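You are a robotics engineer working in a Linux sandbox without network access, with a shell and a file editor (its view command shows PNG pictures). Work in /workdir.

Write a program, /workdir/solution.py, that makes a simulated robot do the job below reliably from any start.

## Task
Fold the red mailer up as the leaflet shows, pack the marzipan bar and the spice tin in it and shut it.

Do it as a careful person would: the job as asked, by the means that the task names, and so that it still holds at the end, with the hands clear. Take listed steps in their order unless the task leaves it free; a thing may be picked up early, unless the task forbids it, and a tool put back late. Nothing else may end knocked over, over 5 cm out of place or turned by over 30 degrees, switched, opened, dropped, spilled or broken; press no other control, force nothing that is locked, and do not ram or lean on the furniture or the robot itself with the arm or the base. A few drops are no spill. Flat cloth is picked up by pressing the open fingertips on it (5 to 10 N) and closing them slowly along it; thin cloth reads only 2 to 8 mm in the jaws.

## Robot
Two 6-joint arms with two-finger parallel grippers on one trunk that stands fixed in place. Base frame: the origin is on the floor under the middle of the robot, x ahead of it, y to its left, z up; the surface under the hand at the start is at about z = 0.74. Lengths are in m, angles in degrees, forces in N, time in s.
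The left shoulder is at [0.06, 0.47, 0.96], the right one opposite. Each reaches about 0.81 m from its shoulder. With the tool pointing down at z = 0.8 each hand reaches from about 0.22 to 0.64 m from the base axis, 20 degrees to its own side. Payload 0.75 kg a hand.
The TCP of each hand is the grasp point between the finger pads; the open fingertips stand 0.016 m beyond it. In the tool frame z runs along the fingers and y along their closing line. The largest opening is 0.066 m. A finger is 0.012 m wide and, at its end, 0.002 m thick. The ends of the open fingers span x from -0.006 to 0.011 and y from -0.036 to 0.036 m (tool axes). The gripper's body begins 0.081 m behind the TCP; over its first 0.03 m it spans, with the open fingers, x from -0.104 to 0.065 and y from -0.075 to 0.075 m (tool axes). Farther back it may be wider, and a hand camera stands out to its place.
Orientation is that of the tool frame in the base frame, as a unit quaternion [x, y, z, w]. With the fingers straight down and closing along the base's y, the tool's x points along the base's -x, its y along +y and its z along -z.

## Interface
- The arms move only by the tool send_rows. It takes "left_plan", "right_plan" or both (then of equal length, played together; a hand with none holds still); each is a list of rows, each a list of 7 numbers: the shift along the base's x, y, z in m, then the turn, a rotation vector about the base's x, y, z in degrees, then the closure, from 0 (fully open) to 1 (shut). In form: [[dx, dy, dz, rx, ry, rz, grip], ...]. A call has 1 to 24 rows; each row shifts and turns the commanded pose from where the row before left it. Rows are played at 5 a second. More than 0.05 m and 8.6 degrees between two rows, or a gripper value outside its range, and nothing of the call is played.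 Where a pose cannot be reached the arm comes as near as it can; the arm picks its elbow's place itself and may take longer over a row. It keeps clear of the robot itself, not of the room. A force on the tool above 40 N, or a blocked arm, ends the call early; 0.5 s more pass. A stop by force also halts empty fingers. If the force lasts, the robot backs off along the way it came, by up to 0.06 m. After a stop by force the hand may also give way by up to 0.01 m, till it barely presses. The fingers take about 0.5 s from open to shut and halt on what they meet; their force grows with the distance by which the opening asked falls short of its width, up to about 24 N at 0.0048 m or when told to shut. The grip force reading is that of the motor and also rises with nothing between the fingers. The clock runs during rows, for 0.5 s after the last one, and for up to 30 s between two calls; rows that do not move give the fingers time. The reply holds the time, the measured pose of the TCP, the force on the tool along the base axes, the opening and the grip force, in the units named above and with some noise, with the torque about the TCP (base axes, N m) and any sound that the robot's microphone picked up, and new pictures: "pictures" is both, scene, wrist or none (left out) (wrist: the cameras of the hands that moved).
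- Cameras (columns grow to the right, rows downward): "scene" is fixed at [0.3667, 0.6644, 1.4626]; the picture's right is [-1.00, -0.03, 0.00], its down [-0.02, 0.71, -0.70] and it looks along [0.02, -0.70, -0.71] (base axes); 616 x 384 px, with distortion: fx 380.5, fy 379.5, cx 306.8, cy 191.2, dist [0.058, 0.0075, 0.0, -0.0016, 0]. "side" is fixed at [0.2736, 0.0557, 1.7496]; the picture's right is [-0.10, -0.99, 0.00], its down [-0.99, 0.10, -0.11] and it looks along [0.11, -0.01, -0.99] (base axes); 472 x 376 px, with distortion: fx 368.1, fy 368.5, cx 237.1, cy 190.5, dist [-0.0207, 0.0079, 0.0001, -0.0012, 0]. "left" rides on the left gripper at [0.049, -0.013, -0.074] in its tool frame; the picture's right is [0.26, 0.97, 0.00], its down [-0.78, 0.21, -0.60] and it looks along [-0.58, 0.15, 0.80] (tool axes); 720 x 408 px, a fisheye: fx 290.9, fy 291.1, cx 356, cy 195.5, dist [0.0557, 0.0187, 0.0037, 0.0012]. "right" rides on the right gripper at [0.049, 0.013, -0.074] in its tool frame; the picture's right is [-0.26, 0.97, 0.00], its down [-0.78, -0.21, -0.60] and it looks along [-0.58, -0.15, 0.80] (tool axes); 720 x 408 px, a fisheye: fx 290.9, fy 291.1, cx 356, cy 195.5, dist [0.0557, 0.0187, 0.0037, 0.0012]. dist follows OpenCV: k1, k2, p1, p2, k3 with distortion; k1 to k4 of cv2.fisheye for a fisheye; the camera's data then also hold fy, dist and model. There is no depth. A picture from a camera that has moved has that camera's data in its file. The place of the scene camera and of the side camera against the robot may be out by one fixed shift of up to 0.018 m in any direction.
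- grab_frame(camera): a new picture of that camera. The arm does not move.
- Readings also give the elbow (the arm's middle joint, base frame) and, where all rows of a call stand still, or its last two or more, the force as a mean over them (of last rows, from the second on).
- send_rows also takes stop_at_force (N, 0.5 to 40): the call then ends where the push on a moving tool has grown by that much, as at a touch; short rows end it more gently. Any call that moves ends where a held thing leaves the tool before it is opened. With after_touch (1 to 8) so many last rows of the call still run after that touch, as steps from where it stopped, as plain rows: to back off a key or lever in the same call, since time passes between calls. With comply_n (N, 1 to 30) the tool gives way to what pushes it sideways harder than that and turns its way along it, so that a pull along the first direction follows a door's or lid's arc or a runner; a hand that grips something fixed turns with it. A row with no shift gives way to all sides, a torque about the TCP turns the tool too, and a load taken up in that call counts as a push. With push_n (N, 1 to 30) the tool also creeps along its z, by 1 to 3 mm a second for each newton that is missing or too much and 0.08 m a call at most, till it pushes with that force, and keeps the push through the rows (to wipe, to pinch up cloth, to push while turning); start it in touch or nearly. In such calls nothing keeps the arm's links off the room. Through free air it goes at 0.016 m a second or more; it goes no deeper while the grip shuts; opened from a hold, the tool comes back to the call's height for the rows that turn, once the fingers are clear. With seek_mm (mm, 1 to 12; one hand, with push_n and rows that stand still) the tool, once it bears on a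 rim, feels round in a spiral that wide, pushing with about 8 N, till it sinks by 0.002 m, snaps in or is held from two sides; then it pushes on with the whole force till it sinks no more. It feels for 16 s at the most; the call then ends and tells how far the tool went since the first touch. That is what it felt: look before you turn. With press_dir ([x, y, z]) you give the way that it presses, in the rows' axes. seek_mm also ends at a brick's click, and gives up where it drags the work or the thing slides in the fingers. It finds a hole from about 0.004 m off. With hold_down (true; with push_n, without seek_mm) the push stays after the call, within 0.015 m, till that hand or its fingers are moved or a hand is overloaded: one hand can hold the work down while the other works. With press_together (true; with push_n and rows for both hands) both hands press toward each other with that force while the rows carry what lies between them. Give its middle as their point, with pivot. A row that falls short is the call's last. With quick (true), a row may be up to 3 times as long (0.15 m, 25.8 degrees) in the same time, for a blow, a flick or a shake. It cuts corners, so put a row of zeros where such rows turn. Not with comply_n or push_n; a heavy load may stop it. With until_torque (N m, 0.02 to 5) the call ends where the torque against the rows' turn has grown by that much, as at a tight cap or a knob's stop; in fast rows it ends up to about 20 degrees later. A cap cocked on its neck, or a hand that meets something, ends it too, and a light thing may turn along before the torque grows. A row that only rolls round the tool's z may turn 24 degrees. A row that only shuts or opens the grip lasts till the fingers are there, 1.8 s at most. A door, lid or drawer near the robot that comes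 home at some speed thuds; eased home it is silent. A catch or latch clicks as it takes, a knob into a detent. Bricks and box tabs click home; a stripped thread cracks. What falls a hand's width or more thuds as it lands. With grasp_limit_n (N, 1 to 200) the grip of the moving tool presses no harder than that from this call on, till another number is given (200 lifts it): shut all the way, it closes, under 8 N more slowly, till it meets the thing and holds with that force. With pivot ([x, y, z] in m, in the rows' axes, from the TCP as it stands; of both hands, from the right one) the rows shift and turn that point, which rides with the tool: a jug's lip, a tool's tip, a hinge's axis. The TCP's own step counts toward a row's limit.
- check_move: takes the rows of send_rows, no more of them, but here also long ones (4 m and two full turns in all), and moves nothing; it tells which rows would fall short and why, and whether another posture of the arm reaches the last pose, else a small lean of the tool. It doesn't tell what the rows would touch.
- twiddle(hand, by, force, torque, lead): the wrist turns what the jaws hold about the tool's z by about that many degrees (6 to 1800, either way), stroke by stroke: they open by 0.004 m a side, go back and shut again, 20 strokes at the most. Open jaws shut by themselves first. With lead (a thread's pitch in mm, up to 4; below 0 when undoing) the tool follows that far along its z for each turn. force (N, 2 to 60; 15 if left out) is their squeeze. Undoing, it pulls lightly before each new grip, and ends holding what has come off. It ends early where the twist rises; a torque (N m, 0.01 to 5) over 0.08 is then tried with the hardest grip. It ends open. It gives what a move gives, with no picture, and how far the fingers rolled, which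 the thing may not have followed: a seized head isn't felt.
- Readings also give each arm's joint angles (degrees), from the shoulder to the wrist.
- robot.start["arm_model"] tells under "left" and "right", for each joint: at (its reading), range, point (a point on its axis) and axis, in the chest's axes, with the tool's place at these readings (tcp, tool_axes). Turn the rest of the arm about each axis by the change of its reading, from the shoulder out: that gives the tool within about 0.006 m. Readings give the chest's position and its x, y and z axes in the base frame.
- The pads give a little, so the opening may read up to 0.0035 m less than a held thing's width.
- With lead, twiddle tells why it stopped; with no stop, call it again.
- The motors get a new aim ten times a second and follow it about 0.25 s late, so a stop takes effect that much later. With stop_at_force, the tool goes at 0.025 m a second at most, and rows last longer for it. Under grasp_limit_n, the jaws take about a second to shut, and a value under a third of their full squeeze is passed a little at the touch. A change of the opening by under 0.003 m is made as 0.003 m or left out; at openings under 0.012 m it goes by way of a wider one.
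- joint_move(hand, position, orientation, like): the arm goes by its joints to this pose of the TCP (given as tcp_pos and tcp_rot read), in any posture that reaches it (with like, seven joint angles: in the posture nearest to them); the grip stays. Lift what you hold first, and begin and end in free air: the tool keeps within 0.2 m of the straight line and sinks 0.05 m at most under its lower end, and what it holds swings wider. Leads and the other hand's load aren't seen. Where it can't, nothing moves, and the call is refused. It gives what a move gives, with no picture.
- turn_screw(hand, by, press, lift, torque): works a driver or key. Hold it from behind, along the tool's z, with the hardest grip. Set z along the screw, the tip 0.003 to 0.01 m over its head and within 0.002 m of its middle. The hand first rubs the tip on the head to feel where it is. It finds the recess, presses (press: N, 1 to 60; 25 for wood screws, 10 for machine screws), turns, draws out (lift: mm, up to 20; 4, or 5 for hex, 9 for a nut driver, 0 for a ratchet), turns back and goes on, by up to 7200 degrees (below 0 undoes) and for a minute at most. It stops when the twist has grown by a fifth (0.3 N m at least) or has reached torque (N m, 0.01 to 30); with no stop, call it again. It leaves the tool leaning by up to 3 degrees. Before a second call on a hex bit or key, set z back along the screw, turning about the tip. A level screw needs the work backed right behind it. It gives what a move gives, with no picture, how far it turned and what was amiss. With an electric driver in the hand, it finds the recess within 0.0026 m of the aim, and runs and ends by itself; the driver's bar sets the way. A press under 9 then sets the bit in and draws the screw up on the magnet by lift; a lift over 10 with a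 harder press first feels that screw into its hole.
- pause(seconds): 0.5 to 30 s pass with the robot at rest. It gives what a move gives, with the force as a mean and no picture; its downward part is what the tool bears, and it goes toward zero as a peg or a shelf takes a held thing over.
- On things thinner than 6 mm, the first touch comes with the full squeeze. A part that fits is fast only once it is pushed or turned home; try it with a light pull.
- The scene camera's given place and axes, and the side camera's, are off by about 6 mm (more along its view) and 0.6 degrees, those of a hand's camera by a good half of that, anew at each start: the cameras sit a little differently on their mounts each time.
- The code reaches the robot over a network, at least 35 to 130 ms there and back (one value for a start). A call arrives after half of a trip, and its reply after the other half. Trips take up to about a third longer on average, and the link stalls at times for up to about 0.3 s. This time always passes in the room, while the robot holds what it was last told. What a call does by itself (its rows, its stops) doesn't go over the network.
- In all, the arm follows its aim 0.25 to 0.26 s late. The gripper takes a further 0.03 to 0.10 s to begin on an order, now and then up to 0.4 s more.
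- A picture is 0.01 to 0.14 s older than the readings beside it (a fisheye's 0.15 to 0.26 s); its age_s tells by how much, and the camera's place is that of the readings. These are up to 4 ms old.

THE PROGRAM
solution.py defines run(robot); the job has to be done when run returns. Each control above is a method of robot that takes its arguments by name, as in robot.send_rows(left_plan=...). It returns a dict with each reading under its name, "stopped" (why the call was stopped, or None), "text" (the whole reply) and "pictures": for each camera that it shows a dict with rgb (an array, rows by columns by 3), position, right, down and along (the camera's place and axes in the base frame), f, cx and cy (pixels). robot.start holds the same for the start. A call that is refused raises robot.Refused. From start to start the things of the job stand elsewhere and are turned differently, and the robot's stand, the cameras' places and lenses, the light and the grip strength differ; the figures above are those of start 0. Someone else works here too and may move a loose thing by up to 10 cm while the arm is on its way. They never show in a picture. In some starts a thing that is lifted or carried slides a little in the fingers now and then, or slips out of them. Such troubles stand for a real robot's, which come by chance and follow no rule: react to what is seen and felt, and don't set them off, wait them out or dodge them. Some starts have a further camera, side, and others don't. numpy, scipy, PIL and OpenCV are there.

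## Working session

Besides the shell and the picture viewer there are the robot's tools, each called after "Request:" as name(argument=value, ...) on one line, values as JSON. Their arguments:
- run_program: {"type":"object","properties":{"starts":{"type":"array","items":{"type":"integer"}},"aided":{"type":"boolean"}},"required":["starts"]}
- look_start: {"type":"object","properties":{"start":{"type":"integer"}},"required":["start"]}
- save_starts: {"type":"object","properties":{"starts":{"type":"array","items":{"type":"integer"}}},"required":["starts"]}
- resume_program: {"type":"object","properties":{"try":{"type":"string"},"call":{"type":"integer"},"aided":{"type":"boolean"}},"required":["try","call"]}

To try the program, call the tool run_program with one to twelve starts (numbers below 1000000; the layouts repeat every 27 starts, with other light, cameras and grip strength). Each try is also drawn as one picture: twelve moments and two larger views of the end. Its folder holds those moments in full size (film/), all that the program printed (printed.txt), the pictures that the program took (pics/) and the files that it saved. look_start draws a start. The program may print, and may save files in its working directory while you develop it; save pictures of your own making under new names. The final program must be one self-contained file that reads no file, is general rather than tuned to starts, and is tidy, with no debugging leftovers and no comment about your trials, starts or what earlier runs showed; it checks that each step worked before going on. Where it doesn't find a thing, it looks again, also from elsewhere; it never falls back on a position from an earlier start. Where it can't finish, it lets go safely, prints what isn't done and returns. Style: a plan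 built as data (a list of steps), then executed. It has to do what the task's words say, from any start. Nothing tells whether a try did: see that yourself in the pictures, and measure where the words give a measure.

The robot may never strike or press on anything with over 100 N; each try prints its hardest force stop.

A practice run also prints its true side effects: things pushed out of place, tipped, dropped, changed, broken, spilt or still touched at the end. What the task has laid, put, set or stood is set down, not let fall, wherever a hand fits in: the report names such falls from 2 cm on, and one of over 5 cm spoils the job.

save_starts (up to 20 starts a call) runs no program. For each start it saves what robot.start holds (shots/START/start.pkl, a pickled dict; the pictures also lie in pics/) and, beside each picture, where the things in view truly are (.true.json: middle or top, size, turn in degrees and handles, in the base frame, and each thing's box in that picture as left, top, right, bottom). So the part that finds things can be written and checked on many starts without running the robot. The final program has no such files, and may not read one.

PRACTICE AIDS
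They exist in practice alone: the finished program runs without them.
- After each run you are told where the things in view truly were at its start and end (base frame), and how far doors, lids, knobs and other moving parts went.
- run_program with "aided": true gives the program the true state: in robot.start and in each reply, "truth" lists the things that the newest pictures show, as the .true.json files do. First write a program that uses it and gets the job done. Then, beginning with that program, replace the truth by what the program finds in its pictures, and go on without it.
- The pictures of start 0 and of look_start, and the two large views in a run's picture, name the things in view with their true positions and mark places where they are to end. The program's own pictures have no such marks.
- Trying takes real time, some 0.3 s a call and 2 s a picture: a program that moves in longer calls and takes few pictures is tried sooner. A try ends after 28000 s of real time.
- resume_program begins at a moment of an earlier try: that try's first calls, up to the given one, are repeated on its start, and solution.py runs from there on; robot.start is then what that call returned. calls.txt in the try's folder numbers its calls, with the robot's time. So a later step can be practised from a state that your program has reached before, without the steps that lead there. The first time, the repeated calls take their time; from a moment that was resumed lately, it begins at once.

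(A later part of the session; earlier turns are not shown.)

```bash
cd /workdir && cat src/a_geom.py src/b_card.py src/f_work.py
```

```text
from contextlib import suppress
from copy import deepcopy

import cv2
import numpy as np
from scipy.ndimage import map_coordinates
from scipy.optimize import least_squares
from scipy.spatial.transform import Rotation

# Lengths are in mm and angles in degrees; a pose is a 4 x 4 matrix.
HANDS = ('left', 'right')
TABLE = 740.0
EASEL = 630.0  # nothing of the leaflet's easel stands nearer than this
X, Y, Z = np.eye(3)
RAD = np.pi / 180


def sin(a):
    return np.sin(np.radians(a))


def cos(a):
    return np.cos(np.radians(a))


def unit(v):
    v = np.asarray(v, float)
    return v / (np.linalg.norm(v, axis=-1, keepdims=True) + 1e-12)


def shift(v):
    pose = np.eye(4)
    pose[:3, 3] = v
    return pose


def spin(vector, about=(0, 0, 0)):
    """The turn by a rotation vector about a point."""
    pose = np.eye(4)
    pose[:3, :3] = cv2.Rodrigues(np.asarray(vector, float) * RAD)[0]
    pose[:3, 3] = about - pose[:3, :3] @ np.asarray(about, float)
    return pose


def rotation_vector(matrix):
    return Rotation.from_matrix(matrix[:3, :3]).as_rotvec(degrees=True)


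def apply(pose, points):
    return np.asarray(points, float) @ pose[:3, :3].T + pose[:3, 3]


def inverse(pose):
    result = np.eye(4)
    result[:3, :3] = pose[:3, :3].T
    result[:3, 3] = -pose[:3, :3].T @ pose[:3, 3]
    return result


def blend(a, b, share):
    pose = spin(rotation_vector(b @ inverse(a)) * share) @ a
    pose[:3, 3] = a[:3, 3] + (b[:3, 3] - a[:3, 3]) * share
    return pose


# ---------------------------------------------------------------- arms

SHOULDER = {'left': np.array([60.0, 470, 960]), 'right': np.array([60.0, -470, 960])}
UPPER_ARM, FOREARM, WRIST = 305.9, 300.0, 199.7


def forward(hand, q, longer=(0, 0)):
    """The tool's pose at joint angles q, the joints' axes and points on them."""
    waist = spin(Z * q[0])
    upper = waist @ spin(Y * (q[1] - 90))
    fore = upper @ spin(Y * q[2])
    rolled = fore @ spin(X * q[3])
    bent = rolled @ spin(Y * q[4])
    elbow = SHOULDER[hand] + upper[:3, 0] * (UPPER_ARM + longer[0])
    wrist = elbow + fore[:3, 0] * (FOREARM + longer[1])
    pose = bent @ spin(X * q[5]) @ spin(Y * 90)
    pose[:3, 3] = wrist + bent[:3, 0] * WRIST
    axes = np.array([Z, waist[:3, 1], waist[:3, 1], fore[:3, 0], rolled[:3, 1], bent[:3, 0]])
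    return pose, axes, np.array([SHOULDER[hand], SHOULDER[hand], elbow, wrist, wrist, wrist])


def backward(hand, pose, longer=(0, 0)):
    """The joint angles that put the tool at this pose."""
    a, b = UPPER_ARM + longer[0], FOREARM + longer[1]
    w = pose[:3, 3] - WRIST * pose[:3, 2] - SHOULDER[hand]
    d = min(np.linalg.norm(w), a + b - 0.1)
    waist = np.arctan2(w[1], w[0]) / RAD
    rise = (np.arctan2(w[2], np.hypot(w[0], w[1])) + np.arccos((a * a + d * d - b * b) / (2 * a * d))) / RAD
    elbow = 180 - np.arccos((a * a + b * b - d * d) / (2 * a * b)) / RAD
    local = inverse(spin(Z * waist) @ spin(Y * (elbow - rise))) @ pose
    bend = np.arccos(np.clip(local[0, 2], -1, 1)) / RAD
    roll = np.arctan2(local[1, 2], -local[2, 2]) / RAD
    local = inverse(spin(X * roll) @ spin(Y * bend)) @ local
    return np.array([waist, 90 - rise, elbow, roll, bend, np.arctan2(local[2, 1], local[1, 1]) / RAD])


def read_pose(reply, hand):
    pose = shift(np.array(reply[hand + '_tcp_pos']) * 1000)
    pose[:3, :3] = Rotation.from_quat(reply[hand + '_tcp_rot']).as_matrix()
    return pose


# ---------------------------------------------------------------- cameras

def camera_pose(picture):
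    pose = shift(np.array(picture['position']) * 1000)
    pose[:3, :3] = Rotation.from_matrix(np.c_[picture['right'], picture['down'], picture['along']]).as_matrix()
    return pose


def to_pixels(picture, points):
    """Where points, given in a fisheye camera's own axes, lie in its picture."""
    k = picture['dist']
    r = np.hypot(points[..., 0], points[..., 1]) + 1e-9
    t = np.arctan2(r, points[..., 2])
    s = t * (1 + t**2 * (k[0] + t**2 * (k[1] + t**2 * (k[2] + t**2 * k[3])))) / r
    return points[..., :2] * s[..., None] * [picture['f'], picture['fy']] + [picture['cx'], picture['cy']]


def to_rays(picture, pixels):
    k = picture['dist']
    p = (np.asarray(pixels, float) - [picture['cx'], picture['cy']]) / [picture['f'], picture['fy']]
    t = r = np.linalg.norm(p, axis=-1, keepdims=True) + 1e-9
    for _ in range(10):
        t = r / (1 + t**2 * (k[0] + t**2 * (k[1] + t**2 * (k[2] + t**2 * k[3]))))
    return np.concatenate([p / r * np.sin(t), np.cos(t)], -1)


def sample(image, pixels):
    return map_coordinates(image, [pixels[..., 1], pixels[..., 0]], order=1, mode='nearest')


# ---------------------------------------------------------------- the mailer's blank
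# Its own axes: x from the floor's middle toward the lid, y to the left, z up from the table.

CARD = 2.8
RIM = 66.3  # the height of a finished side wall
MOST_FACES = 14


def mirrored(half):
    return half + [(x, -y) for x, y in half[::-1]]


def describe_blank():
    """For each panel: its parent, its crease (a point, and the axis it folds up about) and its outline."""
    panels = {
        'floor': (None, None, None, mirrored([(-56.5, 98.3), (56.5, 98.3)])),
        'front': ('floor', (-56.5, 0), Y, mirrored([(-119.1, 94.5), (-56.5, 94.5)])),
        'back': ('floor', (56.5, 0), -Y, mirrored([(56.5, 94.5), (119.7, 94.5)])),
        'lid': ('back', (119.7, 0), -Y, mirrored([(119.7, 87.5), (229, 87.5)])),
        'tuck': ('lid', (229, 0), -Y,
                 mirrored([(229, 80), (268, 80), (275.3, 78.3), (281.2, 73.5), (284.6, 67), (285.6, 60)])),
    }
    ear = [(61, 95), (117.7, 95), (115.8, 121.2), (102.4, 145.6), (64.5, 145.6), (61, 142)]
    wing = [(122.7, 87), (129.8, 103.9), (144.8, 121.5), (171, 139.2), (204.7, 139.2), (222.5, 87)]
    for side, s in zip(HANDS, (1, -1)):
        for name, parent, crease, outline in (
                ('front ear', 'front', 95, [(-x, y) for x, y in ear]),
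                ('back ear', 'back', 95, ear),
                ('outer', 'floor', 98.3, [(-58.2, 98.3), (58.2, 98.3), (58.2, 161.3), (-58.2, 161.3)]),
                ('top', side + ' outer', 161.3, [(-54.2, 161.3), (54.2, 161.3), (54, 168), (-54, 168)]),
                ('inner', side + ' top', 168, [(-54, 168), (54, 168), (51.1, 228.1), (-51.1, 228.1)]),
                ('wing', 'lid', 87, wing)):
            panels[f'{side} {name}'] = (parent, (0, s * crease), s * X, [(x, s * y) for x, y in outline])
    return panels


def points_along(corners, spacing, offset=0.0):
    """Points along a polygon's sides, and the side that each lies on."""
    counts = np.maximum(np.linalg.norm(np.roll(corners, -1, 0) - corners, axis=1) // spacing, 1).astype(int)
    side = np.repeat(np.arange(len(corners)), counts)
    share = np.concatenate([(np.arange(count) + offset) / count for count in counts])[:, None]
    return corners[side] + share * (np.roll(corners, -1, 0) - corners)[side], side


class Panel:
    """A flat convex piece of the blank."""

    def __init__(self, name, parent, crease, axis, outline):
        self.parent, self.axis = parent, axis
        self.crease = crease and np.array([*crease, CARD / 2])
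        self.corners = corners = np.array(outline, float)
        normals = unit((np.roll(corners, -1, 0) - corners)[:, ::-1] * [1, -1])
        normals *= np.sign(((corners - corners.mean(0)) * normals).sum(1))[:, None]
        self.normals = np.resize(np.vstack([np.c_[normals, 0 * normals[:, 0]], Z, -Z]), (MOST_FACES, 3))
        self.limits = np.resize(np.r_[(corners * normals).sum(1), CARD, 0], MOST_FACES)
        middle = np.c_[corners, np.full(len(corners), CARD / 2)]
        self.shape = points_along(middle, 20)[0]
        rim, side = points_along(middle, 4, 0.5)
        notch = (name == 'front') & (rim[:, 0] < -119) & (abs(rim[:, 1]) < 12)
        tabs = (abs(rim[:, 1]) > 228) & (abs(abs(rim[:, 0]) - 30) < 12)
        self.rim, self.outward = rim[~notch & ~tabs], self.normals[side[~notch & ~tabs]]
        self.cut = None

    def holds(self, points):
        return (points @ self.normals.T < self.limits).all(1)


def make_panels():
    """The panels, each knowing which points of its rim are cut and which lie on a crease."""
    panels = {name: Panel(name, *data) for name, data in describe_blank().items()}
    for panel in panels.values():
        panel.cut = ~np.any([next_one.holds(panel.rim + panel.outward) for next_one in panels.values()], 0)
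    return panels


PANELS = make_panels()
CREASES = list(PANELS)[1:]


def fold_up(angles):
    """The pose of each panel, in the mailer's axes, at these crease angles."""
    poses = {'floor': np.eye(4)}
    for name in CREASES:
        panel = PANELS[name]
        poses[name] = poses[panel.parent] @ spin(panel.axis * angles.get(name, 0), panel.crease)
    return poses


def solids(poses):
    """The outward normals of the faces of the panels at these poses, and how far out along them the faces lie."""
    normals = np.array([PANELS[name].normals @ pose[:3, :3].T for name, pose in poses.items()])
    limits = [PANELS[name].limits + own @ pose[:3, 3] for own, (name, pose) in zip(normals, poses.items())]
    return normals, np.array(limits)


def first_hit(poses, origin, rays):
    """How far along each ray it meets the first panel, or infinity."""
    normals, limits = solids(poses)
    rate = normals @ rays.T
    reach = (limits - normals @ origin)[..., None] / np.where(abs(rate) < 1e-9, 1e-9, rate)
    enters, leaves = np.where(rate < -1e-9, reach, 0).max(1), np.where(rate < -1e-9, np.inf, reach).min(1)
    return np.where(enters < leaves, enters, np.inf).min(0)


def carried_by(crease):
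    """The panels that move when this crease bends."""
    return [crease] + [name for child in CREASES if PANELS[child].parent == crease for name in carried_by(child)]


def rolled(side, outer, knee):
    """The crease angles of a side, by that of its outer wall and the bend from there to its inner wall."""
    top = np.interp(knee, (0, 20, 45, 135, 150, 180), (0, 11, 33, 122, 115, 90))
    return {side + ' outer': outer, side + ' top': top, side + ' inner': knee - top}


def states_of(crease):
    """The angles that a crease may stand at; an outer wall stands for its whole side."""
    if crease.endswith('outer'):
        return [rolled(crease.split()[0], outer, knee) for outer in range(0, 97, 6) for knee in range(0, 181, 12)]
    least, most, step = {'front': (0, 106, 3), 'back': (0, 102, 2), 'lid': (-8, 100, 2), 'tuck': (-5, 115, 5),
                         'ear': (-24, 128, 4), 'wing': (-4, 128, 4)}[crease.split()[-1]]
    return [{crease: angle} for angle in range(least, most, step)]


# ---------------------------------------------------------------- working on the mailer
# Poses and forces are written for the left hand and the left side, in the mailer's axes.

LOWER = np.array([4.0, FULL_OPENING / 2, 16])  # the tip of the open hand's lower finger


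def stance(point, azimuth, dip, roll=-90, below=0):
    """The tool's pose by its fingers' heading; at roll 0 its camera is underneath, at -90 to its right.

    The point lies so far from the fingertips' middle toward the lower finger."""
    along = heading(azimuth, dip)
    camera_side = apply(spin(along * roll), heading(azimuth, dip + 90))
    return tool_at(point, along, camera_side, TIP - Y * below * np.sign(roll))


def resting(x, y, azimuth, dip, roll, height=CARD):
    """The pose of the shut fingers standing on a level face."""
    pose = stance([x, y, height], azimuth, dip, roll)
    return shift(Z * (height - apply(pose, FINGER_END[1:3])[:, 2].min())) @ pose


def on(panel, point, angles):
    """Where a point of the flat blank gets to at these crease angles."""
    return apply(fold_up(angles)[panel], point)


def moved(aim, by=(0, 0, 0), force=(0, 0, 0)):
    return Aim(shift(by) @ aim.pose, aim.opening, force)


def above(aim, by=70):
    """The aim drawn back along its fingers."""
    return moved(aim, 12 * Z - by * aim.pose[:3, 2])


def beside(rig, hand, aim, by):
    """The aim shifted in the mailer's axes; y is toward the hand's own side."""
    return moved(aim, rig.aim(hand, np.eye(4), force=by).force)


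def approach(rig, aims):
    """Swings the hands to their aims, and makes sure that the mailer is still where it was."""
    rig.swing(aims)
    views = [rig.look(hand) for hand in aims]
    borne, gainsaid = rig.estimate.agreement(views, 12, carried_by('lid'))
    if gainsaid > max(25, borne):
        raise Trouble('the mailer is not where it was')
    return views


def press_down(rig, spots, force):
    rig.follow({hand: [moved(spot, 10 * Z), moved(spot, 4 * Z)]
                + [moved(spot, force=-force * share * Z) for share in (0, 0.3, 0.55, 0.8, 1)]
                for hand, spot in spots.items()}, pace=8)
    if any(abs(rig.miss(hand)[2]) > 9 for hand in spots):
        raise Trouble('a finger has not come down on the spot to be held')


def hold(rig, hand, spot, force):
    press_down(rig, {hand: spot}, force)
    rig.holder = hand


def lift_off(rig, hands, rise):
    rig.holder = None
    rig.follow({hand: [moved(rig.aimed(hand)), moved(rig.aimed(hand), rise * Z)] for hand in hands}, pace=10)


def shift_hold(rig, spot, force, rise, pace=15):
    hand = rig.holder
    lift_off(rig, [hand], rise)
    rig.follow({hand: [moved(spot, rise * Z)]}, pace=pace)
    hold(rig, hand, spot, force)


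def release(rig, rise=10, by=90):
    """The holder lets go, and draws back along its fingers."""
    hand = rig.holder
    spot = rig.aimed(hand)
    lift_off(rig, [hand], rise)
    rig.follow({hand: [above(spot, by)]}, pace=15)


def overfold(rig, hand, aim, force):
    """Keeps a wall pressed past its place till its crease has taken a set."""
    for share in (0.6, 1):
        rig.follow({hand: [moved(aim, force=share * rig.estimate.box[:3, :3] @ force)] * 2})
    rig.call('pause', seconds=12)


def withdraw(rig):
    """Takes both hands out of the work, the holder last."""
    for hand in sorted(HANDS, key=lambda hand: hand == rig.holder):
        if hand == rig.holder:
            rig.holder = None
        for _ in range(3):
            with suppress(Trouble):
                rig.retrace(hand)
                break
    rig.holder = None


def handle(estimate, hand):
    """Where a hand presses on the mailer to slide it."""
    angles, turn = estimate.angles, estimate.place[2] * (1 if hand == 'left' else -1)
    if angles['back'] < 20:
        return resting(*((175, 70) if turn > 0 else (20, 130)), -90 - turn, 55, -90)
    if angles[hand + ' outer'] > 70:
        return resting(0, 95, -90, 47, -90, RIM)
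    if angles[hand + ' top'] > 10:
        return resting(-12, 36, -80, 83, 100)
    return resting(-28, 130, -90, 55, -110) if angles['front'] < 40 else resting(0, 132, -90, 55, 120)


def drag(rig, place):
    """Slides the mailer to this x, y and yaw under the fingertips of both hands."""
    start = rig.estimate.place
    spots = {hand: rig.aim(hand, handle(rig.estimate, hand)) for hand in HANDS}
    approach(rig, {hand: moved(spot, 40 * Z) for hand, spot in spots.items()})
    press_down(rig, spots, 8)

    def slid(spot, share):
        tip = apply(spot.pose, TIP)
        motion = standing(*start + (place - start) * share**np.array([0.7, 0.7, 1])) @ inverse(standing(*start))
        return moved(spot, apply(motion, tip) - tip, -8 * Z)

    ways = {hand: [slid(spot, share) for share in (0.25, 0.5, 0.75, 1, 1, 1, 1)] for hand, spot in spots.items()}
    rig.load = {hand: 4 * unit((ways[hand][0].pose - spots[hand].pose)[:3, 3]) for hand in HANDS}
    rig.drive(ways, 8, pace=6)
    rig.estimate.put(place, 8, 3)
    lift_off(rig, HANDS, 40)


OVERHEAD = stance([-5, 165, 190], -84, 30, 180)
PROFILE = stance([5, 280, 110], -75, 22, 90)
HIGH = stance([0, 200, 330], -85, 15, 180)
ASIDE = stance([-60, 170, 190], -65, 35, 180)


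def look_from(rig, *lookouts):
    """Pictures from both hands; they keep their distance from the deck and the easel wherever the mailer is."""
    frame, views = standing(*np.clip(rig.estimate.place, [335, -70, -16], [480, 70, 16])), []
    for lookout in lookouts:
        rig.swing({hand: aim_in(frame, hand, lookout, FULL_OPENING) for hand in HANDS})
        views += [rig.look(hand) for hand in HANDS]
    return views


def explain(views, creases, guesses):
    """The first estimate that fits the pictures: near each guess, then farther off with every bent crease sought."""
    bent = [crease for crease in CREASES if (crease in guesses[0].handled or crease in creases)
            and not crease.endswith(('top', 'inner'))]
    searches = [(guess, creases, [guess.place]) for guess in guesses]
    for guess, sought, starts in searches + [(guess, bent, places_around(guess.place)) for guess in guesses]:
        found = fitted(guess, views, sought, starts)
        if fits(found, views):
            return found
    return None


def survey(rig, creases, guesses, doubtful=lambda angles: False):
    """Finds where the mailer stands and how these creases stand; a doubtful finding is checked from other sides."""
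    views = []
    for round_, lookouts in enumerate(((OVERHEAD, PROFILE), (HIGH, ASIDE), (OVERHEAD, PROFILE))):
        views = views[-4:] + look_from(rig, *lookouts)
        found = explain(views, creases, guesses)
        if found:
            rig.estimate = found
            if round_ or not doubtful(found.angles):
                return
    raise Trouble('the mailer cannot be made out')


def bring(rig, place):
    """Drags the mailer till it stands near this x, y and yaw."""
    for attempt in range(5):
        off = rig.estimate.place - place
        if abs(off[0]) < 11 and abs(off[1]) < 14 and abs(off[2]) < 4.5:
            return
        before = deepcopy(rig.estimate)
        drag(rig, place)
        survey(rig, ['back'] if 'back' in before.handled else [], [rig.estimate, before])
    raise Trouble('the mailer does not slide to its place')


CALIBRATION = [tool_at(point, heading(azimuth, dip), camera_side) for point, azimuth, dip, camera_side in (
    ((270, 130, 900), -60, 80, (-1, 0, 0)), ((300, 170, 830), -90, 35, (-1, 0, 0)),
    ((350, 150, 830), -150, 70, (-0.3, 1, 0)), ((350, 130, 830), -10, 70, (-1, -0.5, 0)))]


def calibrate(rig):
    """Finds the flat blank, and from its outline how far the arms and their cameras are off their readings."""
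    rig.estimate.put([330, 0, 0], 15, 5)
    estimate, views = deepcopy(rig.estimate), []
    for pose in CALIBRATION:
        rig.swing({hand: aim_in(np.eye(4), hand, pose, FULL_OPENING) for hand in HANDS})
        views += [rig.look(hand) for hand in HANDS]
    for hand, mount in estimate.mounts.items():
        moves = [find_mount(view, mount) for view in views if view.hand == hand]
        estimate.mounts[hand] = shift(np.median(moves, 0)) @ mount
    views = [View(view.hand, view.picture, view.q, view.opening, estimate.mounts[view.hand]) for view in views]
    estimate = calibrated(estimate, views)
    if not all(fits(estimate, [view for view in views if view.hand == hand]) for hand in HANDS):
        raise Trouble('the pictures do not agree on where the blank lies')
    rig.estimate = estimate
```

```bash
cd /workdir && cat src/e_rig.py src/h_pack.py src/i_plan.py
```

```text
# ---------------------------------------------------------------- moving

FULL_OPENING = 66.0
STIFFNESS = np.array([1.3, 4.3, 3.8, 1.1, 1.0, 0.15])  # N m a degree
SHOULDER_END = 80.8
DECK = np.array([203.0, 0, 832])  # the upper front edge of what the arms stand on
BOWS = sorted((np.array([6 * aside, -7 * up - 4 * near, 2 * up + 9 * near, 0, 0, 0]) for aside in range(-3, 4)
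               for up in range(5) for near in range(3)), key=np.linalg.norm)  # ways round what lies between two poses
MIRROR = np.diag([1.0, -1, 1, 1])


class Trouble(Exception):
    """A step cannot go on as planned."""


class Slip(Trouble):
    """A move has ended because the fingers have lost their touch with what was between them."""


class Aim:
    """A true pose of the tool, with the opening of its fingers and the force that it is to press with."""

    def __init__(self, pose, opening, force=(0, 0, 0)):
        self.pose, self.opening, self.force = pose, opening, np.array(force, float)


def aim_in(frame, hand, pose, opening=0, force=(0, 0, 0)):
    """The aim for a pose and a force that are written for the left hand; the right one takes their mirror image."""
    if hand == 'right':
        pose, force = MIRROR @ pose @ MIRROR, MIRROR[:3, :3] @ force
    return Aim(frame @ pose, opening, frame[:3, :3] @ force)


def other(hand):
    return HANDS[1 - HANDS.index(hand)]


def heading(azimuth, dip):
    return np.array([cos(dip) * cos(azimuth), cos(dip) * sin(azimuth), -sin(dip)])


def tool_at(point, along, camera_side=-X, part=TIP):
    """The tool's pose with this part of it at a point, its fingers along one way and its camera toward another."""
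    along = unit(along)
    across = unit(np.cross(along, camera_side))
    pose = np.eye(4)
    pose[:3, :3] = np.c_[np.cross(across, along), across, along]
    pose[:3, 3] = point - pose[:3, :3] @ part
    return pose


def friction_band(hand, q):
    """For waist, shoulder and elbow: by how much each sags under the arm's weight, and trails a moving command."""
    pose, axes, points = forward(hand, q)
    reach = np.linalg.norm((np.vstack([points[2:4], apply(pose, -110 * Z)]) - points[0])[:, :2], axis=1) / 100
    shoulder, elbow = reach @ [0.86, 0.36, 0.88], reach @ [-1.24, 0.36, 0.88]
    return np.array([0, 0.15 * shoulder, 0.11 * elbow]), np.array([0.14, 0.28 + 0.065 * shoulder, 0.39])


def tip_rates(hand, q):
    """How the fingertips move for a degree of each joint."""
    pose, axes, points = forward(hand, q)
    return np.cross(axes, apply(pose, TIP) - points).T * RAD


def hand_balls(pose, opening):
    """The centres and radii of balls that cover a hand."""
    balls = [(0, y, -100, 38) for y in (-52, 0, 52)] + [(48, 0, -87, 34), (-75, 0, -112, 43), (0, 0, -175, 52)]
    balls += [(x, side * (opening / 2 + y), z, radius) for side in (1, -1)
              for x, y, z, radius in ((3, 2, 10, 8), (1, 6, -10, 14), (0, 11, -32, 22), (-2, 15, -60, 30))]
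    balls = np.array(balls)
    return apply(pose, balls[:, :3]), balls[:, 3]


def room_around(balls, others, panels):
    """A hand's distance from the table and what lies on it, the robot's deck, the easel, the other hand, the mailer."""
    (centres, radii), (x, _, z) = balls, balls[0].T
    return np.array([(gap - radii).min() for gap in (
        z - TABLE - 20, np.maximum(x - DECK[0], z - DECK[2]), EASEL + 0.3 * (z - TABLE) - x,
        (np.linalg.norm(centres[:, None] - others[0], axis=2) - others[1]).min(1),
        (panels[0] @ centres.T - panels[1][..., None]).max(1).min(0))])


class Rig:
    """Moves the arms along true poses, making up for the joints' friction and give."""

    def __init__(self, robot):
        self.robot, self.clicks, self.failures = robot, 0, 0
        self.estimate = Estimate({hand: inverse(read_pose(robot.start, hand))
                                  @ camera_pose(robot.start['pictures'][hand]) for hand in HANDS})
        self.bias, self.trail = {hand: np.zeros(3) for hand in HANDS}, {hand: [] for hand in HANDS}
        self.sent, self.trend = {}, {}
        self.take(robot.start)
        self.opening = dict(self.width)
        self.start_anew()
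        self.relax()

    def take(self, reply):
        self.reply = reply
        self.clicks += reply.get('heard', '').count('click')
        self.q = {hand: backward(hand, read_pose(reply, hand)) for hand in HANDS}
        self.width = {hand: reply[hand + '_gripper_width'] * 1000 for hand in HANDS}

    def start_anew(self):
        """Takes the command that keeps the hands where they are as the last one."""
        self.astray = set(HANDS)
        for hand, q in self.q.items():
            self.sent[hand] = forward(hand, q - np.r_[friction_band(hand, q)[0], 0, 0, 0])[0]
            self.trend[hand] = np.zeros(3)

    def relax(self):
        """The hands give up their aims, and press on nothing."""
        self.holder, self.goal = None, dict(self.q)
        self.force, self.load = ({hand: np.zeros(3) for hand in HANDS} for _ in range(2))

    def call(self, control, **arguments):
        """Uses one of the robot's controls that move it or let time pass."""
        try:
            self.take(getattr(self.robot, control)(**arguments))
            self.astray |= {hand for hand in HANDS if hand + ' hand out of reach' in self.reply['text']}
            cause = self.reply['stopped']
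        except self.robot.Refused as refusal:
            cause = str(refusal)
        if cause:
            self.start_anew()
            if 'left the tool' in cause:
                raise Slip('the fingers have lost their hold')
            self.relax()
            raise Trouble(f'a move was cut short ({cause})')

    def aim(self, hand, pose, opening=0, force=(0, 0, 0)):
        return aim_in(self.estimate.box, hand, pose, opening, force)

    def tool(self, hand):
        return self.estimate.tool(hand, self.q[hand])

    def aimed(self, hand):
        return Aim(self.estimate.tool(hand, self.goal[hand]), self.opening[hand], self.force[hand])

    def miss(self, hand):
        """How far the fingertips are from their aim."""
        return apply(self.tool(hand), TIP) - apply(self.aimed(hand).pose, TIP)

    def joint_miss(self, hand):
        return np.linalg.solve(tip_rates(hand, self.goal[hand])[:, :3], self.miss(hand))

    def rows(self, hand, stations):
        """Rows that lead the joints through these stations, each with readings, opening and force."""
        rows, place = [], self.goal[hand][:3] + self.joint_miss(hand) * (not self.force[hand].any())
        for q, opening, force in stations:
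            moving = abs(q[:3] - place) > 0.04
            self.trend[hand][moving] = np.sign(q[:3] - place)[moving]
            place[moving] = q[:3][moving]
            sag, trail = friction_band(hand, q)
            command = q + (force + self.load[hand]) @ tip_rates(hand, q) / RAD / 1000 / STIFFNESS
            command[:3] += self.trend[hand] * trail - sag + self.bias[hand]
            command[1] = min(command[1], SHOULDER_END)
            pose = forward(hand, command)[0]
            rows.append([*(pose[:3, 3] - self.sent[hand][:3, 3]) / 1000,
                         *rotation_vector(pose @ inverse(self.sent[hand])), 1 - opening / FULL_OPENING])
            self.sent[hand], self.goal[hand], self.opening[hand], self.force[hand] = pose, q, opening, force
        return np.array(rows)

    def send(self, stations, **options):
        """Plays the stations; a holder stays where it presses and bears the other hand's sideways push."""
        holder = self.holder
        if holder and holder not in stations:
            stations[holder] = [(self.goal[holder], self.opening[holder],
                                 self.force[holder] * Z - (force + self.load[other(holder)]) * [1, 1, 0])
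                                for _, _, force in stations[other(holder)]]
        count = max(map(len, stations.values()))
        rows = {hand: self.rows(hand, own + own[-1:] * (count - len(own))) for hand, own in stations.items()}
        parts = np.ceil(np.max([np.linalg.norm(own[:, span], axis=1) / most + 1e-9 for own in rows.values()
                                for span, most in ((slice(3), 0.048), (slice(3, 6), 8.3))], 0)).astype(int)
        for own in rows.values():
            own[:, :6] /= parts[:, None]
            own[:, 6] = np.clip(own[:, 6], 0, 1)
        rows = {hand: np.repeat(own, parts, 0).tolist() for hand, own in rows.items()}
        for first in range(0, parts.sum(), 24):
            plans = {hand + '_plan': own[first:first + 24] for hand, own in rows.items()}
            self.call('send_rows', **plans, **options)

    def stations(self, paths, pace):
        """The stations that lead each hand's fingertips straight from aim to aim, by so many mm a row."""
        count = max(map(len, paths.values()))
        paths = {hand: [self.aimed(hand), *own, *own[-1:] * (count - len(own))] for hand, own in paths.items()}
        stations = {hand: [] for hand in paths}
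        for leg in range(count):
            ends = {hand: [aim.pose @ shift(TIP) for aim in own[leg:leg + 2]] for hand, own in paths.items()}
            steps = max(max(np.linalg.norm((b - a)[:3, 3]) / pace, np.linalg.norm(rotation_vector(b @ inverse(a)))
                            / min(pace, 6)) for a, b in ends.values())
            for share in np.linspace(0, 1, int(steps) + 2)[1:]:
                for hand, own in paths.items():
                    a, b = own[leg:leg + 2]
                    stations[hand].append((self.estimate.joints(hand, blend(*ends[hand], share) @ shift(-TIP)),
                                           a.opening + (b.opening - a.opening) * share,
                                           a.force + (b.force - a.force) * share))
        for hand, own in stations.items():
            self.trail[hand] += [(q, opening) for q, opening, _ in own]
        return stations

    def follow(self, paths, pace=6.0, **options):
        """Moves softly: a hand gives way to what it meets."""
        for hand in paths:
            self.force[hand], self.load[hand] = self.force[hand] + self.load[hand], np.zeros(3)
        self.send(self.stations(paths, pace), **options)

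    def drive(self, paths, limit, pace=5.0, rows=3):
        """Moves firmly: every few rows each hand takes up, with up to so many N, the load that holds it back."""
        stations = self.stations(paths, pace)
        for first in range(0, max(map(len, stations.values())), rows):
            try:
                self.send({hand: own[first:first + rows] for hand, own in stations.items()})
            except Slip:
                continue
            for hand in paths:
                rates, pressing = tip_rates(hand, self.goal[hand]), unit(self.force[hand])
                across = np.eye(3) - np.outer(pressing, pressing)
                give = rates / STIFFNESS @ rates.T / RAD / 1000
                load = self.load[hand] - 0.8 * across @ np.linalg.solve(give, across @ self.miss(hand))
                self.load[hand] = load * min(1, limit / (np.linalg.norm(load) + 1e-9))

    def routes(self, aims):
        """For each hand the joint angles along its way to its aim, bowed as little as keeps it clear of everything."""
        shares = np.linspace(0, 1, 17)
        ways = {hand: np.linspace(self.q[hand], self.estimate.joints(hand, aims[hand].pose) if hand in aims
                                  else self.q[hand], len(shares)) for hand in HANDS}
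        panels = solids(self.estimate.placed())

        def balls(hand, way):
            ends = self.opening[hand], aims[hand].opening if hand in aims else self.opening[hand]
            return [hand_balls(self.estimate.tool(hand, q), max(ends[1], opening))
                    for q, opening in zip(way, np.interp(shares, (0, 0.4), ends))]

        for hand in aims:
            others, tried = balls(other(hand), ways[other(hand)]), []
            for bow in BOWS:
                way = ways[hand] + sin(shares * 180)[:, None].clip(0)**0.7 * bow
                room = np.array([room_around(*pair, panels) for pair in zip(balls(hand, way), others)])
                wanted = np.minimum(room[0] + 60 * shares[:, None], room[-1] + 60 * shares[::-1, None]).clip(None, 20)
                tried.append(((wanted - room).max(), len(tried), way))
                if tried[-1][0] < 2:
                    break
            ways[hand] = min(tried)[2]
        return {hand: ways[hand] for hand in aims}

    def swing(self, aims):
        """Takes each hand to its aim by its joints, through free air."""
        ways = self.routes(aims)
        legs = np.max([(abs(np.diff(way, axis=0)) / [3.5, 3.5, 4.5, 9, 7, 10]).max(1) for way in ways.values()], 0)
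        clock = np.r_[0, np.cumsum(legs + 1e-6)]
        shares = np.linspace(0, 1, int(clock[-1]) + 3)[1:]
        times = np.r_[(shares + (1 - cos(shares * 180)) / 2) / 2, 1, 1] * clock[-1]
        self.load.update({hand: np.zeros(3) for hand in aims})
        self.send({hand: [(np.array([np.interp(time, clock, joint) for joint in way.T]), aims[hand].opening, 0 * Z)
                          for time in times] for hand, way in ways.items()})
        for hand in aims:
            self.trail[hand] = [(self.goal[hand], self.opening[hand])]
            if hand in self.astray or abs(self.q[hand] - self.goal[hand]).max() > 2.5:
                self.renew(hand)
        self.learn(aims, 0.3)

    def renew(self, hand):
        """Gives a free hand its whole pose anew: rows only add to the last command, which a stop may have changed."""
        pose = self.sent[hand]
        self.call('joint_move', hand=hand, position=(pose[:3, 3] / 1000).tolist(),
                  orientation=Rotation.from_matrix(pose[:3, :3]).as_quat().tolist(),
                  like=list(self.reply[hand + '_joint angles']))
        self.astray.discard(hand)

    def retrace(self, hand):
        """Takes a hand back the way that it came since its last swing, leaving out any loops."""
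        trail, way = self.trail[hand], [(self.q[hand], self.opening[hand])]
        while trail:
            gaps = np.array([abs(q - way[-1][0]).max() + abs(opening - way[-1][1]) / 8 for q, opening in trail])
            index = np.argmax(gaps < gaps.min() + 0.5)
            way, trail = way + [trail[index]], trail[:index]
        self.load[hand] = np.zeros(3)
        if way[1:]:
            self.send({hand: [(q, opening, 0 * Z) for q, opening in way[1:]]})
        self.trail[hand] = []

    def learn(self, hands, gain):
        """Corrects the later commands by what these free hands have missed their aims by."""
        for hand in hands:
            self.bias[hand] = np.clip(self.bias[hand] - gain * self.joint_miss(hand), -0.8, 0.8)

    def settle(self, hands, within=1.0):
        """Corrects free hands till their fingertips are where they were aimed."""
        for _ in range(3):
            off = [hand for hand in hands if np.linalg.norm(self.miss(hand)) > within]
            if not off:
                return
            self.learn(off, 0.7)
            self.send({hand: [(self.goal[hand], self.opening[hand], np.zeros(3))] * 2 for hand in off})

    def grip(self, hand, opening, **options):
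        """Moves the fingers alone, and waits for them."""
        self.opening[hand] = opening
        self.trail[hand] += [(self.goal[hand], opening)]
        self.call('send_rows', **{hand + '_plan': [[0] * 6 + [1 - opening / FULL_OPENING]] * 2}, **options)
        return self.width[hand]

    def look(self, hand):
        picture = self.robot.grab_frame(camera=hand)['pictures'][hand]
        return View(hand, picture, self.q[hand], self.width[hand], self.estimate.mounts[hand])


# ---------------------------------------------------------------- packing

def grasp_of(lean):
    """The tool's pose in an item's axes, leaning so far along its length."""
    return spin(-Y * lean, 5 * Z) @ tool_at(5 * Z, -Z, X)


def strain(rig, hand, poses):
    """By how much a hand, at these poses, is short of room around it and in its joints."""
    q = np.array([rig.estimate.joints(hand, pose) for pose in poses])
    panels, others = solids(rig.estimate.placed()), hand_balls(rig.tool(other(hand)), FULL_OPENING)
    room = np.array([room_around(hand_balls(pose, FULL_OPENING), others, panels)[1:] for pose in poses])
    short = np.c_[15 - room, abs(q[:, [3, 5]]) - 155, q[:, 4] - 112, 28 - q[:, 2]].clip(0).max(0)
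    turns = abs(np.diff(q[:, 5]))
    return short.sum() + turns.sum() / 60 + 100 * (turns.max() > 120)


def locate(rig, item):
    """The x, y and yaw of an item, looked for from one place after another."""
    views = []
    for x, y in ((360, 330), (360, 450), (340, 210), (480, 330), (330, 90)):
        rig.swing({item.hand: aim_in(np.eye(4), item.hand, tool_at([x, y, 1000], -Z, Y), FULL_OPENING)})
        views = views[-1:] + [rig.look(item.hand)]
        place = find_item(rig.estimate, views, item)
        if place is not None:
            return place
    raise Trouble(f'the {item.name} is not to be seen')


def holds(rig, item):
    return abs(rig.width[item.hand] - item.size[1]) < 5


def take_up(rig, item, place, leans, way):
    """Homes in on an item and grips it in the way that suits its poses on the way; gives the grasp and those poses."""
    hand = item.hand

    def at(height):
        return Aim(standing(*place, height) @ grasp, FULL_OPENING)

    def cost(choice):
        return strain(rig, hand, [pose @ grasp_of(choice[1]) for pose in way(choice[0])]) + abs(choice[1]) / 8

    for _ in range(5):
        place, lean = min(((place + turn * Z, lean) for turn in range(-360, 361, 180) for lean in leans), key=cost)
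        grasp = grasp_of(lean)
        rig.swing({hand: at(75)})
        for height, lower in ((75, 26), (26, 0)):
            seen = find_item(rig.estimate, [rig.look(hand)], item)
            if seen is None:
                raise Trouble(f'the {item.name} is not where it was')
            seen[2] += 180 * round((place[2] - seen[2]) / 180)
            if np.linalg.norm(seen - place) > 14:
                rig.follow({hand: [at(75)]}, pace=12)
                place = seen
                break
            place = seen
            rig.follow({hand: [at(height), at(lower)]}, pace=9)
            rig.settle([hand] if lower else [])
        else:
            rig.grip(hand, 0, grasp_limit_n=item.squeeze)
            if holds(rig, item):
                return grasp, way(place)
            raise Trouble(f'the fingers have not found the {item.name}')
    raise Trouble(f'the {item.name} does not keep still')


def carry(rig, item, grasp, poses, pace):
    """Takes a held item through these poses; a hand that loses it is to leave straight upward."""
    hand = item.hand
    try:
        rig.follow({hand: [Aim(pose @ grasp, 0) for pose in poses]}, pace=pace)
        if not holds(rig, item):
            raise Trouble(f'the {item.name} has slipped out')
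    except Trouble:
        if not holds(rig, item):
            rig.relax()
            rig.follow({hand: [above(Aim(rig.tool(hand), 0), 50)]}, pace=10)
            rig.trail[hand] = []
        raise


def set_down(rig, item, grasp, pose, opening):
    """Lowers a held item to this pose, allowing for any slide in the fingers, and lets go."""
    hand = item.hand
    rig.settle([hand])
    slid = apply(find_held(rig.estimate, rig.look(hand), item, grasp), TIP) - apply(grasp, TIP)
    grasp = shift(slid) @ grasp
    carry(rig, item, grasp, [shift(8 * Z) @ pose, pose], 4)
    rig.follow({hand: [moved(rig.aimed(hand), force=-1.5 * Z)]})
    rig.grip(hand, opening, grasp_limit_n=200)
    rig.follow({hand: [above(rig.aimed(hand), 90)]}, pace=12)
    rig.trail[hand] = []


def park(rig, item):
    """Sets an item aside, clear of where the hands will work."""
    goal = np.array([300, 375 * item.side, 90 * item.side])

    def way(place):
        return [standing(*place)] + [standing(*between, 14) for between in np.linspace(place, goal, 6)]

    grasp, poses = take_up(rig, item, locate(rig, item), (0, 15, -15, 28, -28), way)
    carry(rig, item, grasp, poses[1:], 10)
    set_down(rig, item, grasp, standing(*goal), FULL_OPENING)
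    place = find_item(rig.estimate, [rig.look(item.hand)], item)
    if place is None or np.hypot(*(place - goal)[:2]) > 40:
        raise Trouble(f'the {item.name} has not been set aside')


def pack(rig, item):
    """Lays an item in the middle of the mailer; the hand leans away from the lid."""
    box, turn = rig.estimate.box, rig.estimate.place[2]

    def in_box(rise, x=0, y=0):
        height = item.height + rise + item.size[1] / 2 * sin(item.tilt)
        return box @ shift([item.x + x, y, height]) @ spin(-Y * item.tilt, 5 * Z) @ spin(Z * item.yaw)

    def way(place):
        near = [*apply(box, [-25, 170 * item.side, 0])[:2], turn + item.yaw]
        return ([standing(*place)] + [standing(*between, 105) for between in np.linspace(place, near, 5)]
                + [in_box(100 - item.height, -25, 130 * item.side), in_box(100 - item.height, -8)])

    rig.swing({other(item.hand): rig.aim(other(item.hand), stance([-60, 260, 150], -90, 60), FULL_OPENING)})
    grasp, poses = take_up(rig, item, locate(rig, item), [item.lean], way)
    carry(rig, item, grasp, poses[1:] + [in_box(18)], 12)
    set_down(rig, item, grasp, in_box(0), min(FULL_OPENING, item.size[1] + 12))
    rig.grip(item.hand, FULL_OPENING)
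    place = find_item(rig.estimate, [rig.look(item.hand)], item, item.height)
    if place is None or (abs(apply(inverse(box) @ standing(*place), item.corners)[:, :2]) > [58, 82]).any():
        raise Trouble(f'the {item.name} does not lie in the mailer')


# ---------------------------------------------------------------- the plan

class Step:
    """What is done, where the mailer has to stand for it, and how its creases are to stand afterwards.

    folds gives a crease's least, likely and greatest angle; stirs names creases that may move along."""

    def __init__(self, name, action, *arguments, place=None, folds=None, stirs=()):
        self.name, self.action, self.arguments, self.place = name, action, arguments, place
        self.folds = folds or {}
        self.creases = [crease for crease in (*self.folds, *stirs) if not crease.endswith(('top', 'inner'))]

    def amiss(self, angles):
        return [f'the {crease} stands at {angles[crease]:.0f} degrees'
                for crease, (least, _, most) in self.folds.items() if not least <= angles[crease] <= most]


NEAR, FAR, MIDWAY, CENTRAL, LAST = (345, 0, 6), (478, 0, 17), (421, 0, 0), (413, 0, 0), (404, 0, -2)
TRIES = 5


def ears_of(hand):
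    return [f'{hand} back ear', f'{hand} front ear']


def side_steps(hand):
    def folds(*ranges):
        return dict(zip((f'{hand} outer', f'{hand} top', f'{hand} inner'), ranges))

    walls = ['back', 'front', *ears_of(hand)]
    steps = [Step(f'lift the {hand} side', lift_side, hand, place=CENTRAL, stirs=walls,
                  folds=folds((-9, 14, 60), (8, 24, 130), (-20, 4, 60))),
             Step(f'bend the {hand} side at its top', bend_knee, hand, place=CENTRAL, stirs=walls,
                  folds=folds((-9, 12, 60), (42, 63, 130), (-20, 4, 60))),
             Step(f'roll the {hand} side in and lock it', roll_side, hand, place=CENTRAL,
                  folds={**folds((82, 90, 98), (50, 82, 120), (60, 98, 130)),
                         **dict.fromkeys(walls, (60, 89, 120))})]
    if hand == 'right':
        steps.insert(2, Step('stand both walls upright', stand_walls, place=CENTRAL, stirs=['right outer'],
                             folds={'back': (82, 88, 99), 'front': (79, 85, 99)}))
    return steps


PLAN = [
    Step('find the blank', calibrate),
    Step('set the spice tin aside', park, TIN),
    Step('set the marzipan bar aside', park, BAR),
    Step('raise the back wall', raise_back, place=NEAR, stirs=['lid'],
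         folds={'back': (43, 51, 100), 'left wing': (-9, 14, 70)}),
    Step('fold the back wall up', fold_back, place=FAR, stirs=['lid', 'left back ear', 'right back ear'],
         folds={'back': (79, 87, 110)}),
    Step('fold the front wall up', fold_front, place=FAR, stirs=['back', 'left front ear', 'right front ear'],
         folds={'front': (77, 84, 110)}),
    *(Step(f'fold the {hand} ears in', fold_ears, hand, place=MIDWAY, stirs=['back', 'front'],
           folds=dict.fromkeys(ears_of(hand), (80, 97, 130))) for hand in ('right', 'left')),
    *side_steps('right'),
    *side_steps('left'),
    Step('pack the spice tin', pack, TIN, stirs=['back']),
    Step('pack the marzipan bar', pack, BAR, stirs=['back']),
    *(Step(f'fold the {hand} wing in', fold_wing, hand, place=LAST, stirs=['lid'],
           folds={f'{hand} wing': (84, 94, 125)}) for hand in HANDS),
    Step('bend the tuck flap', fold_tuck, place=LAST, stirs=['lid'], folds={'tuck': (35, 49, 100)}),
    Step('shut the lid', shut_lid, place=LAST, folds={'lid': (85, 91, 100), 'tuck': (70, 88, 110)}),
]


def attempt(rig, step):
    """Tries a step once and looks at what has come of it; gives what is still amiss."""
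    amiss, before = [], deepcopy(rig.estimate)
    try:
        if step.place:
            bring(rig, np.array(step.place))
            before = deepcopy(rig.estimate)
        step.action(rig, *step.arguments)
    except Trouble as trouble:
        amiss.append(str(trouble))
        withdraw(rig)
    if step.creases or amiss and step.action is not calibrate:
        after = deepcopy(rig.estimate)
        for crease, (_, likely, _) in step.folds.items():
            after.expect(crease, likely, 5)
        guesses = [before, after] if amiss else [after, before]
        rig.estimate = guesses[0]
        try:
            survey(rig, step.creases, guesses, lambda angles: amiss or step.amiss(angles))
        except Trouble as trouble:
            amiss.append(str(trouble))
            withdraw(rig)
    return amiss or step.amiss(rig.estimate.angles)


def carry_out(rig, plan):
    """Does the steps in their order; gives those that are not done."""
    for index, step in enumerate(plan):
        for rig.failures in range(TRIES):
            amiss = attempt(rig, step)
            if not amiss:
                break
            print(f'{step.name}: {"; ".join(amiss)}')
        else:
            return plan[index:]
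    return []


def run(robot):
    rig = Rig(robot)
    left_over = carry_out(rig, PLAN)
    if left_over:
        print('Not done:', ', '.join(step.name for step in left_over))
    else:
        print('The mailer is folded, packed and shut.')
```

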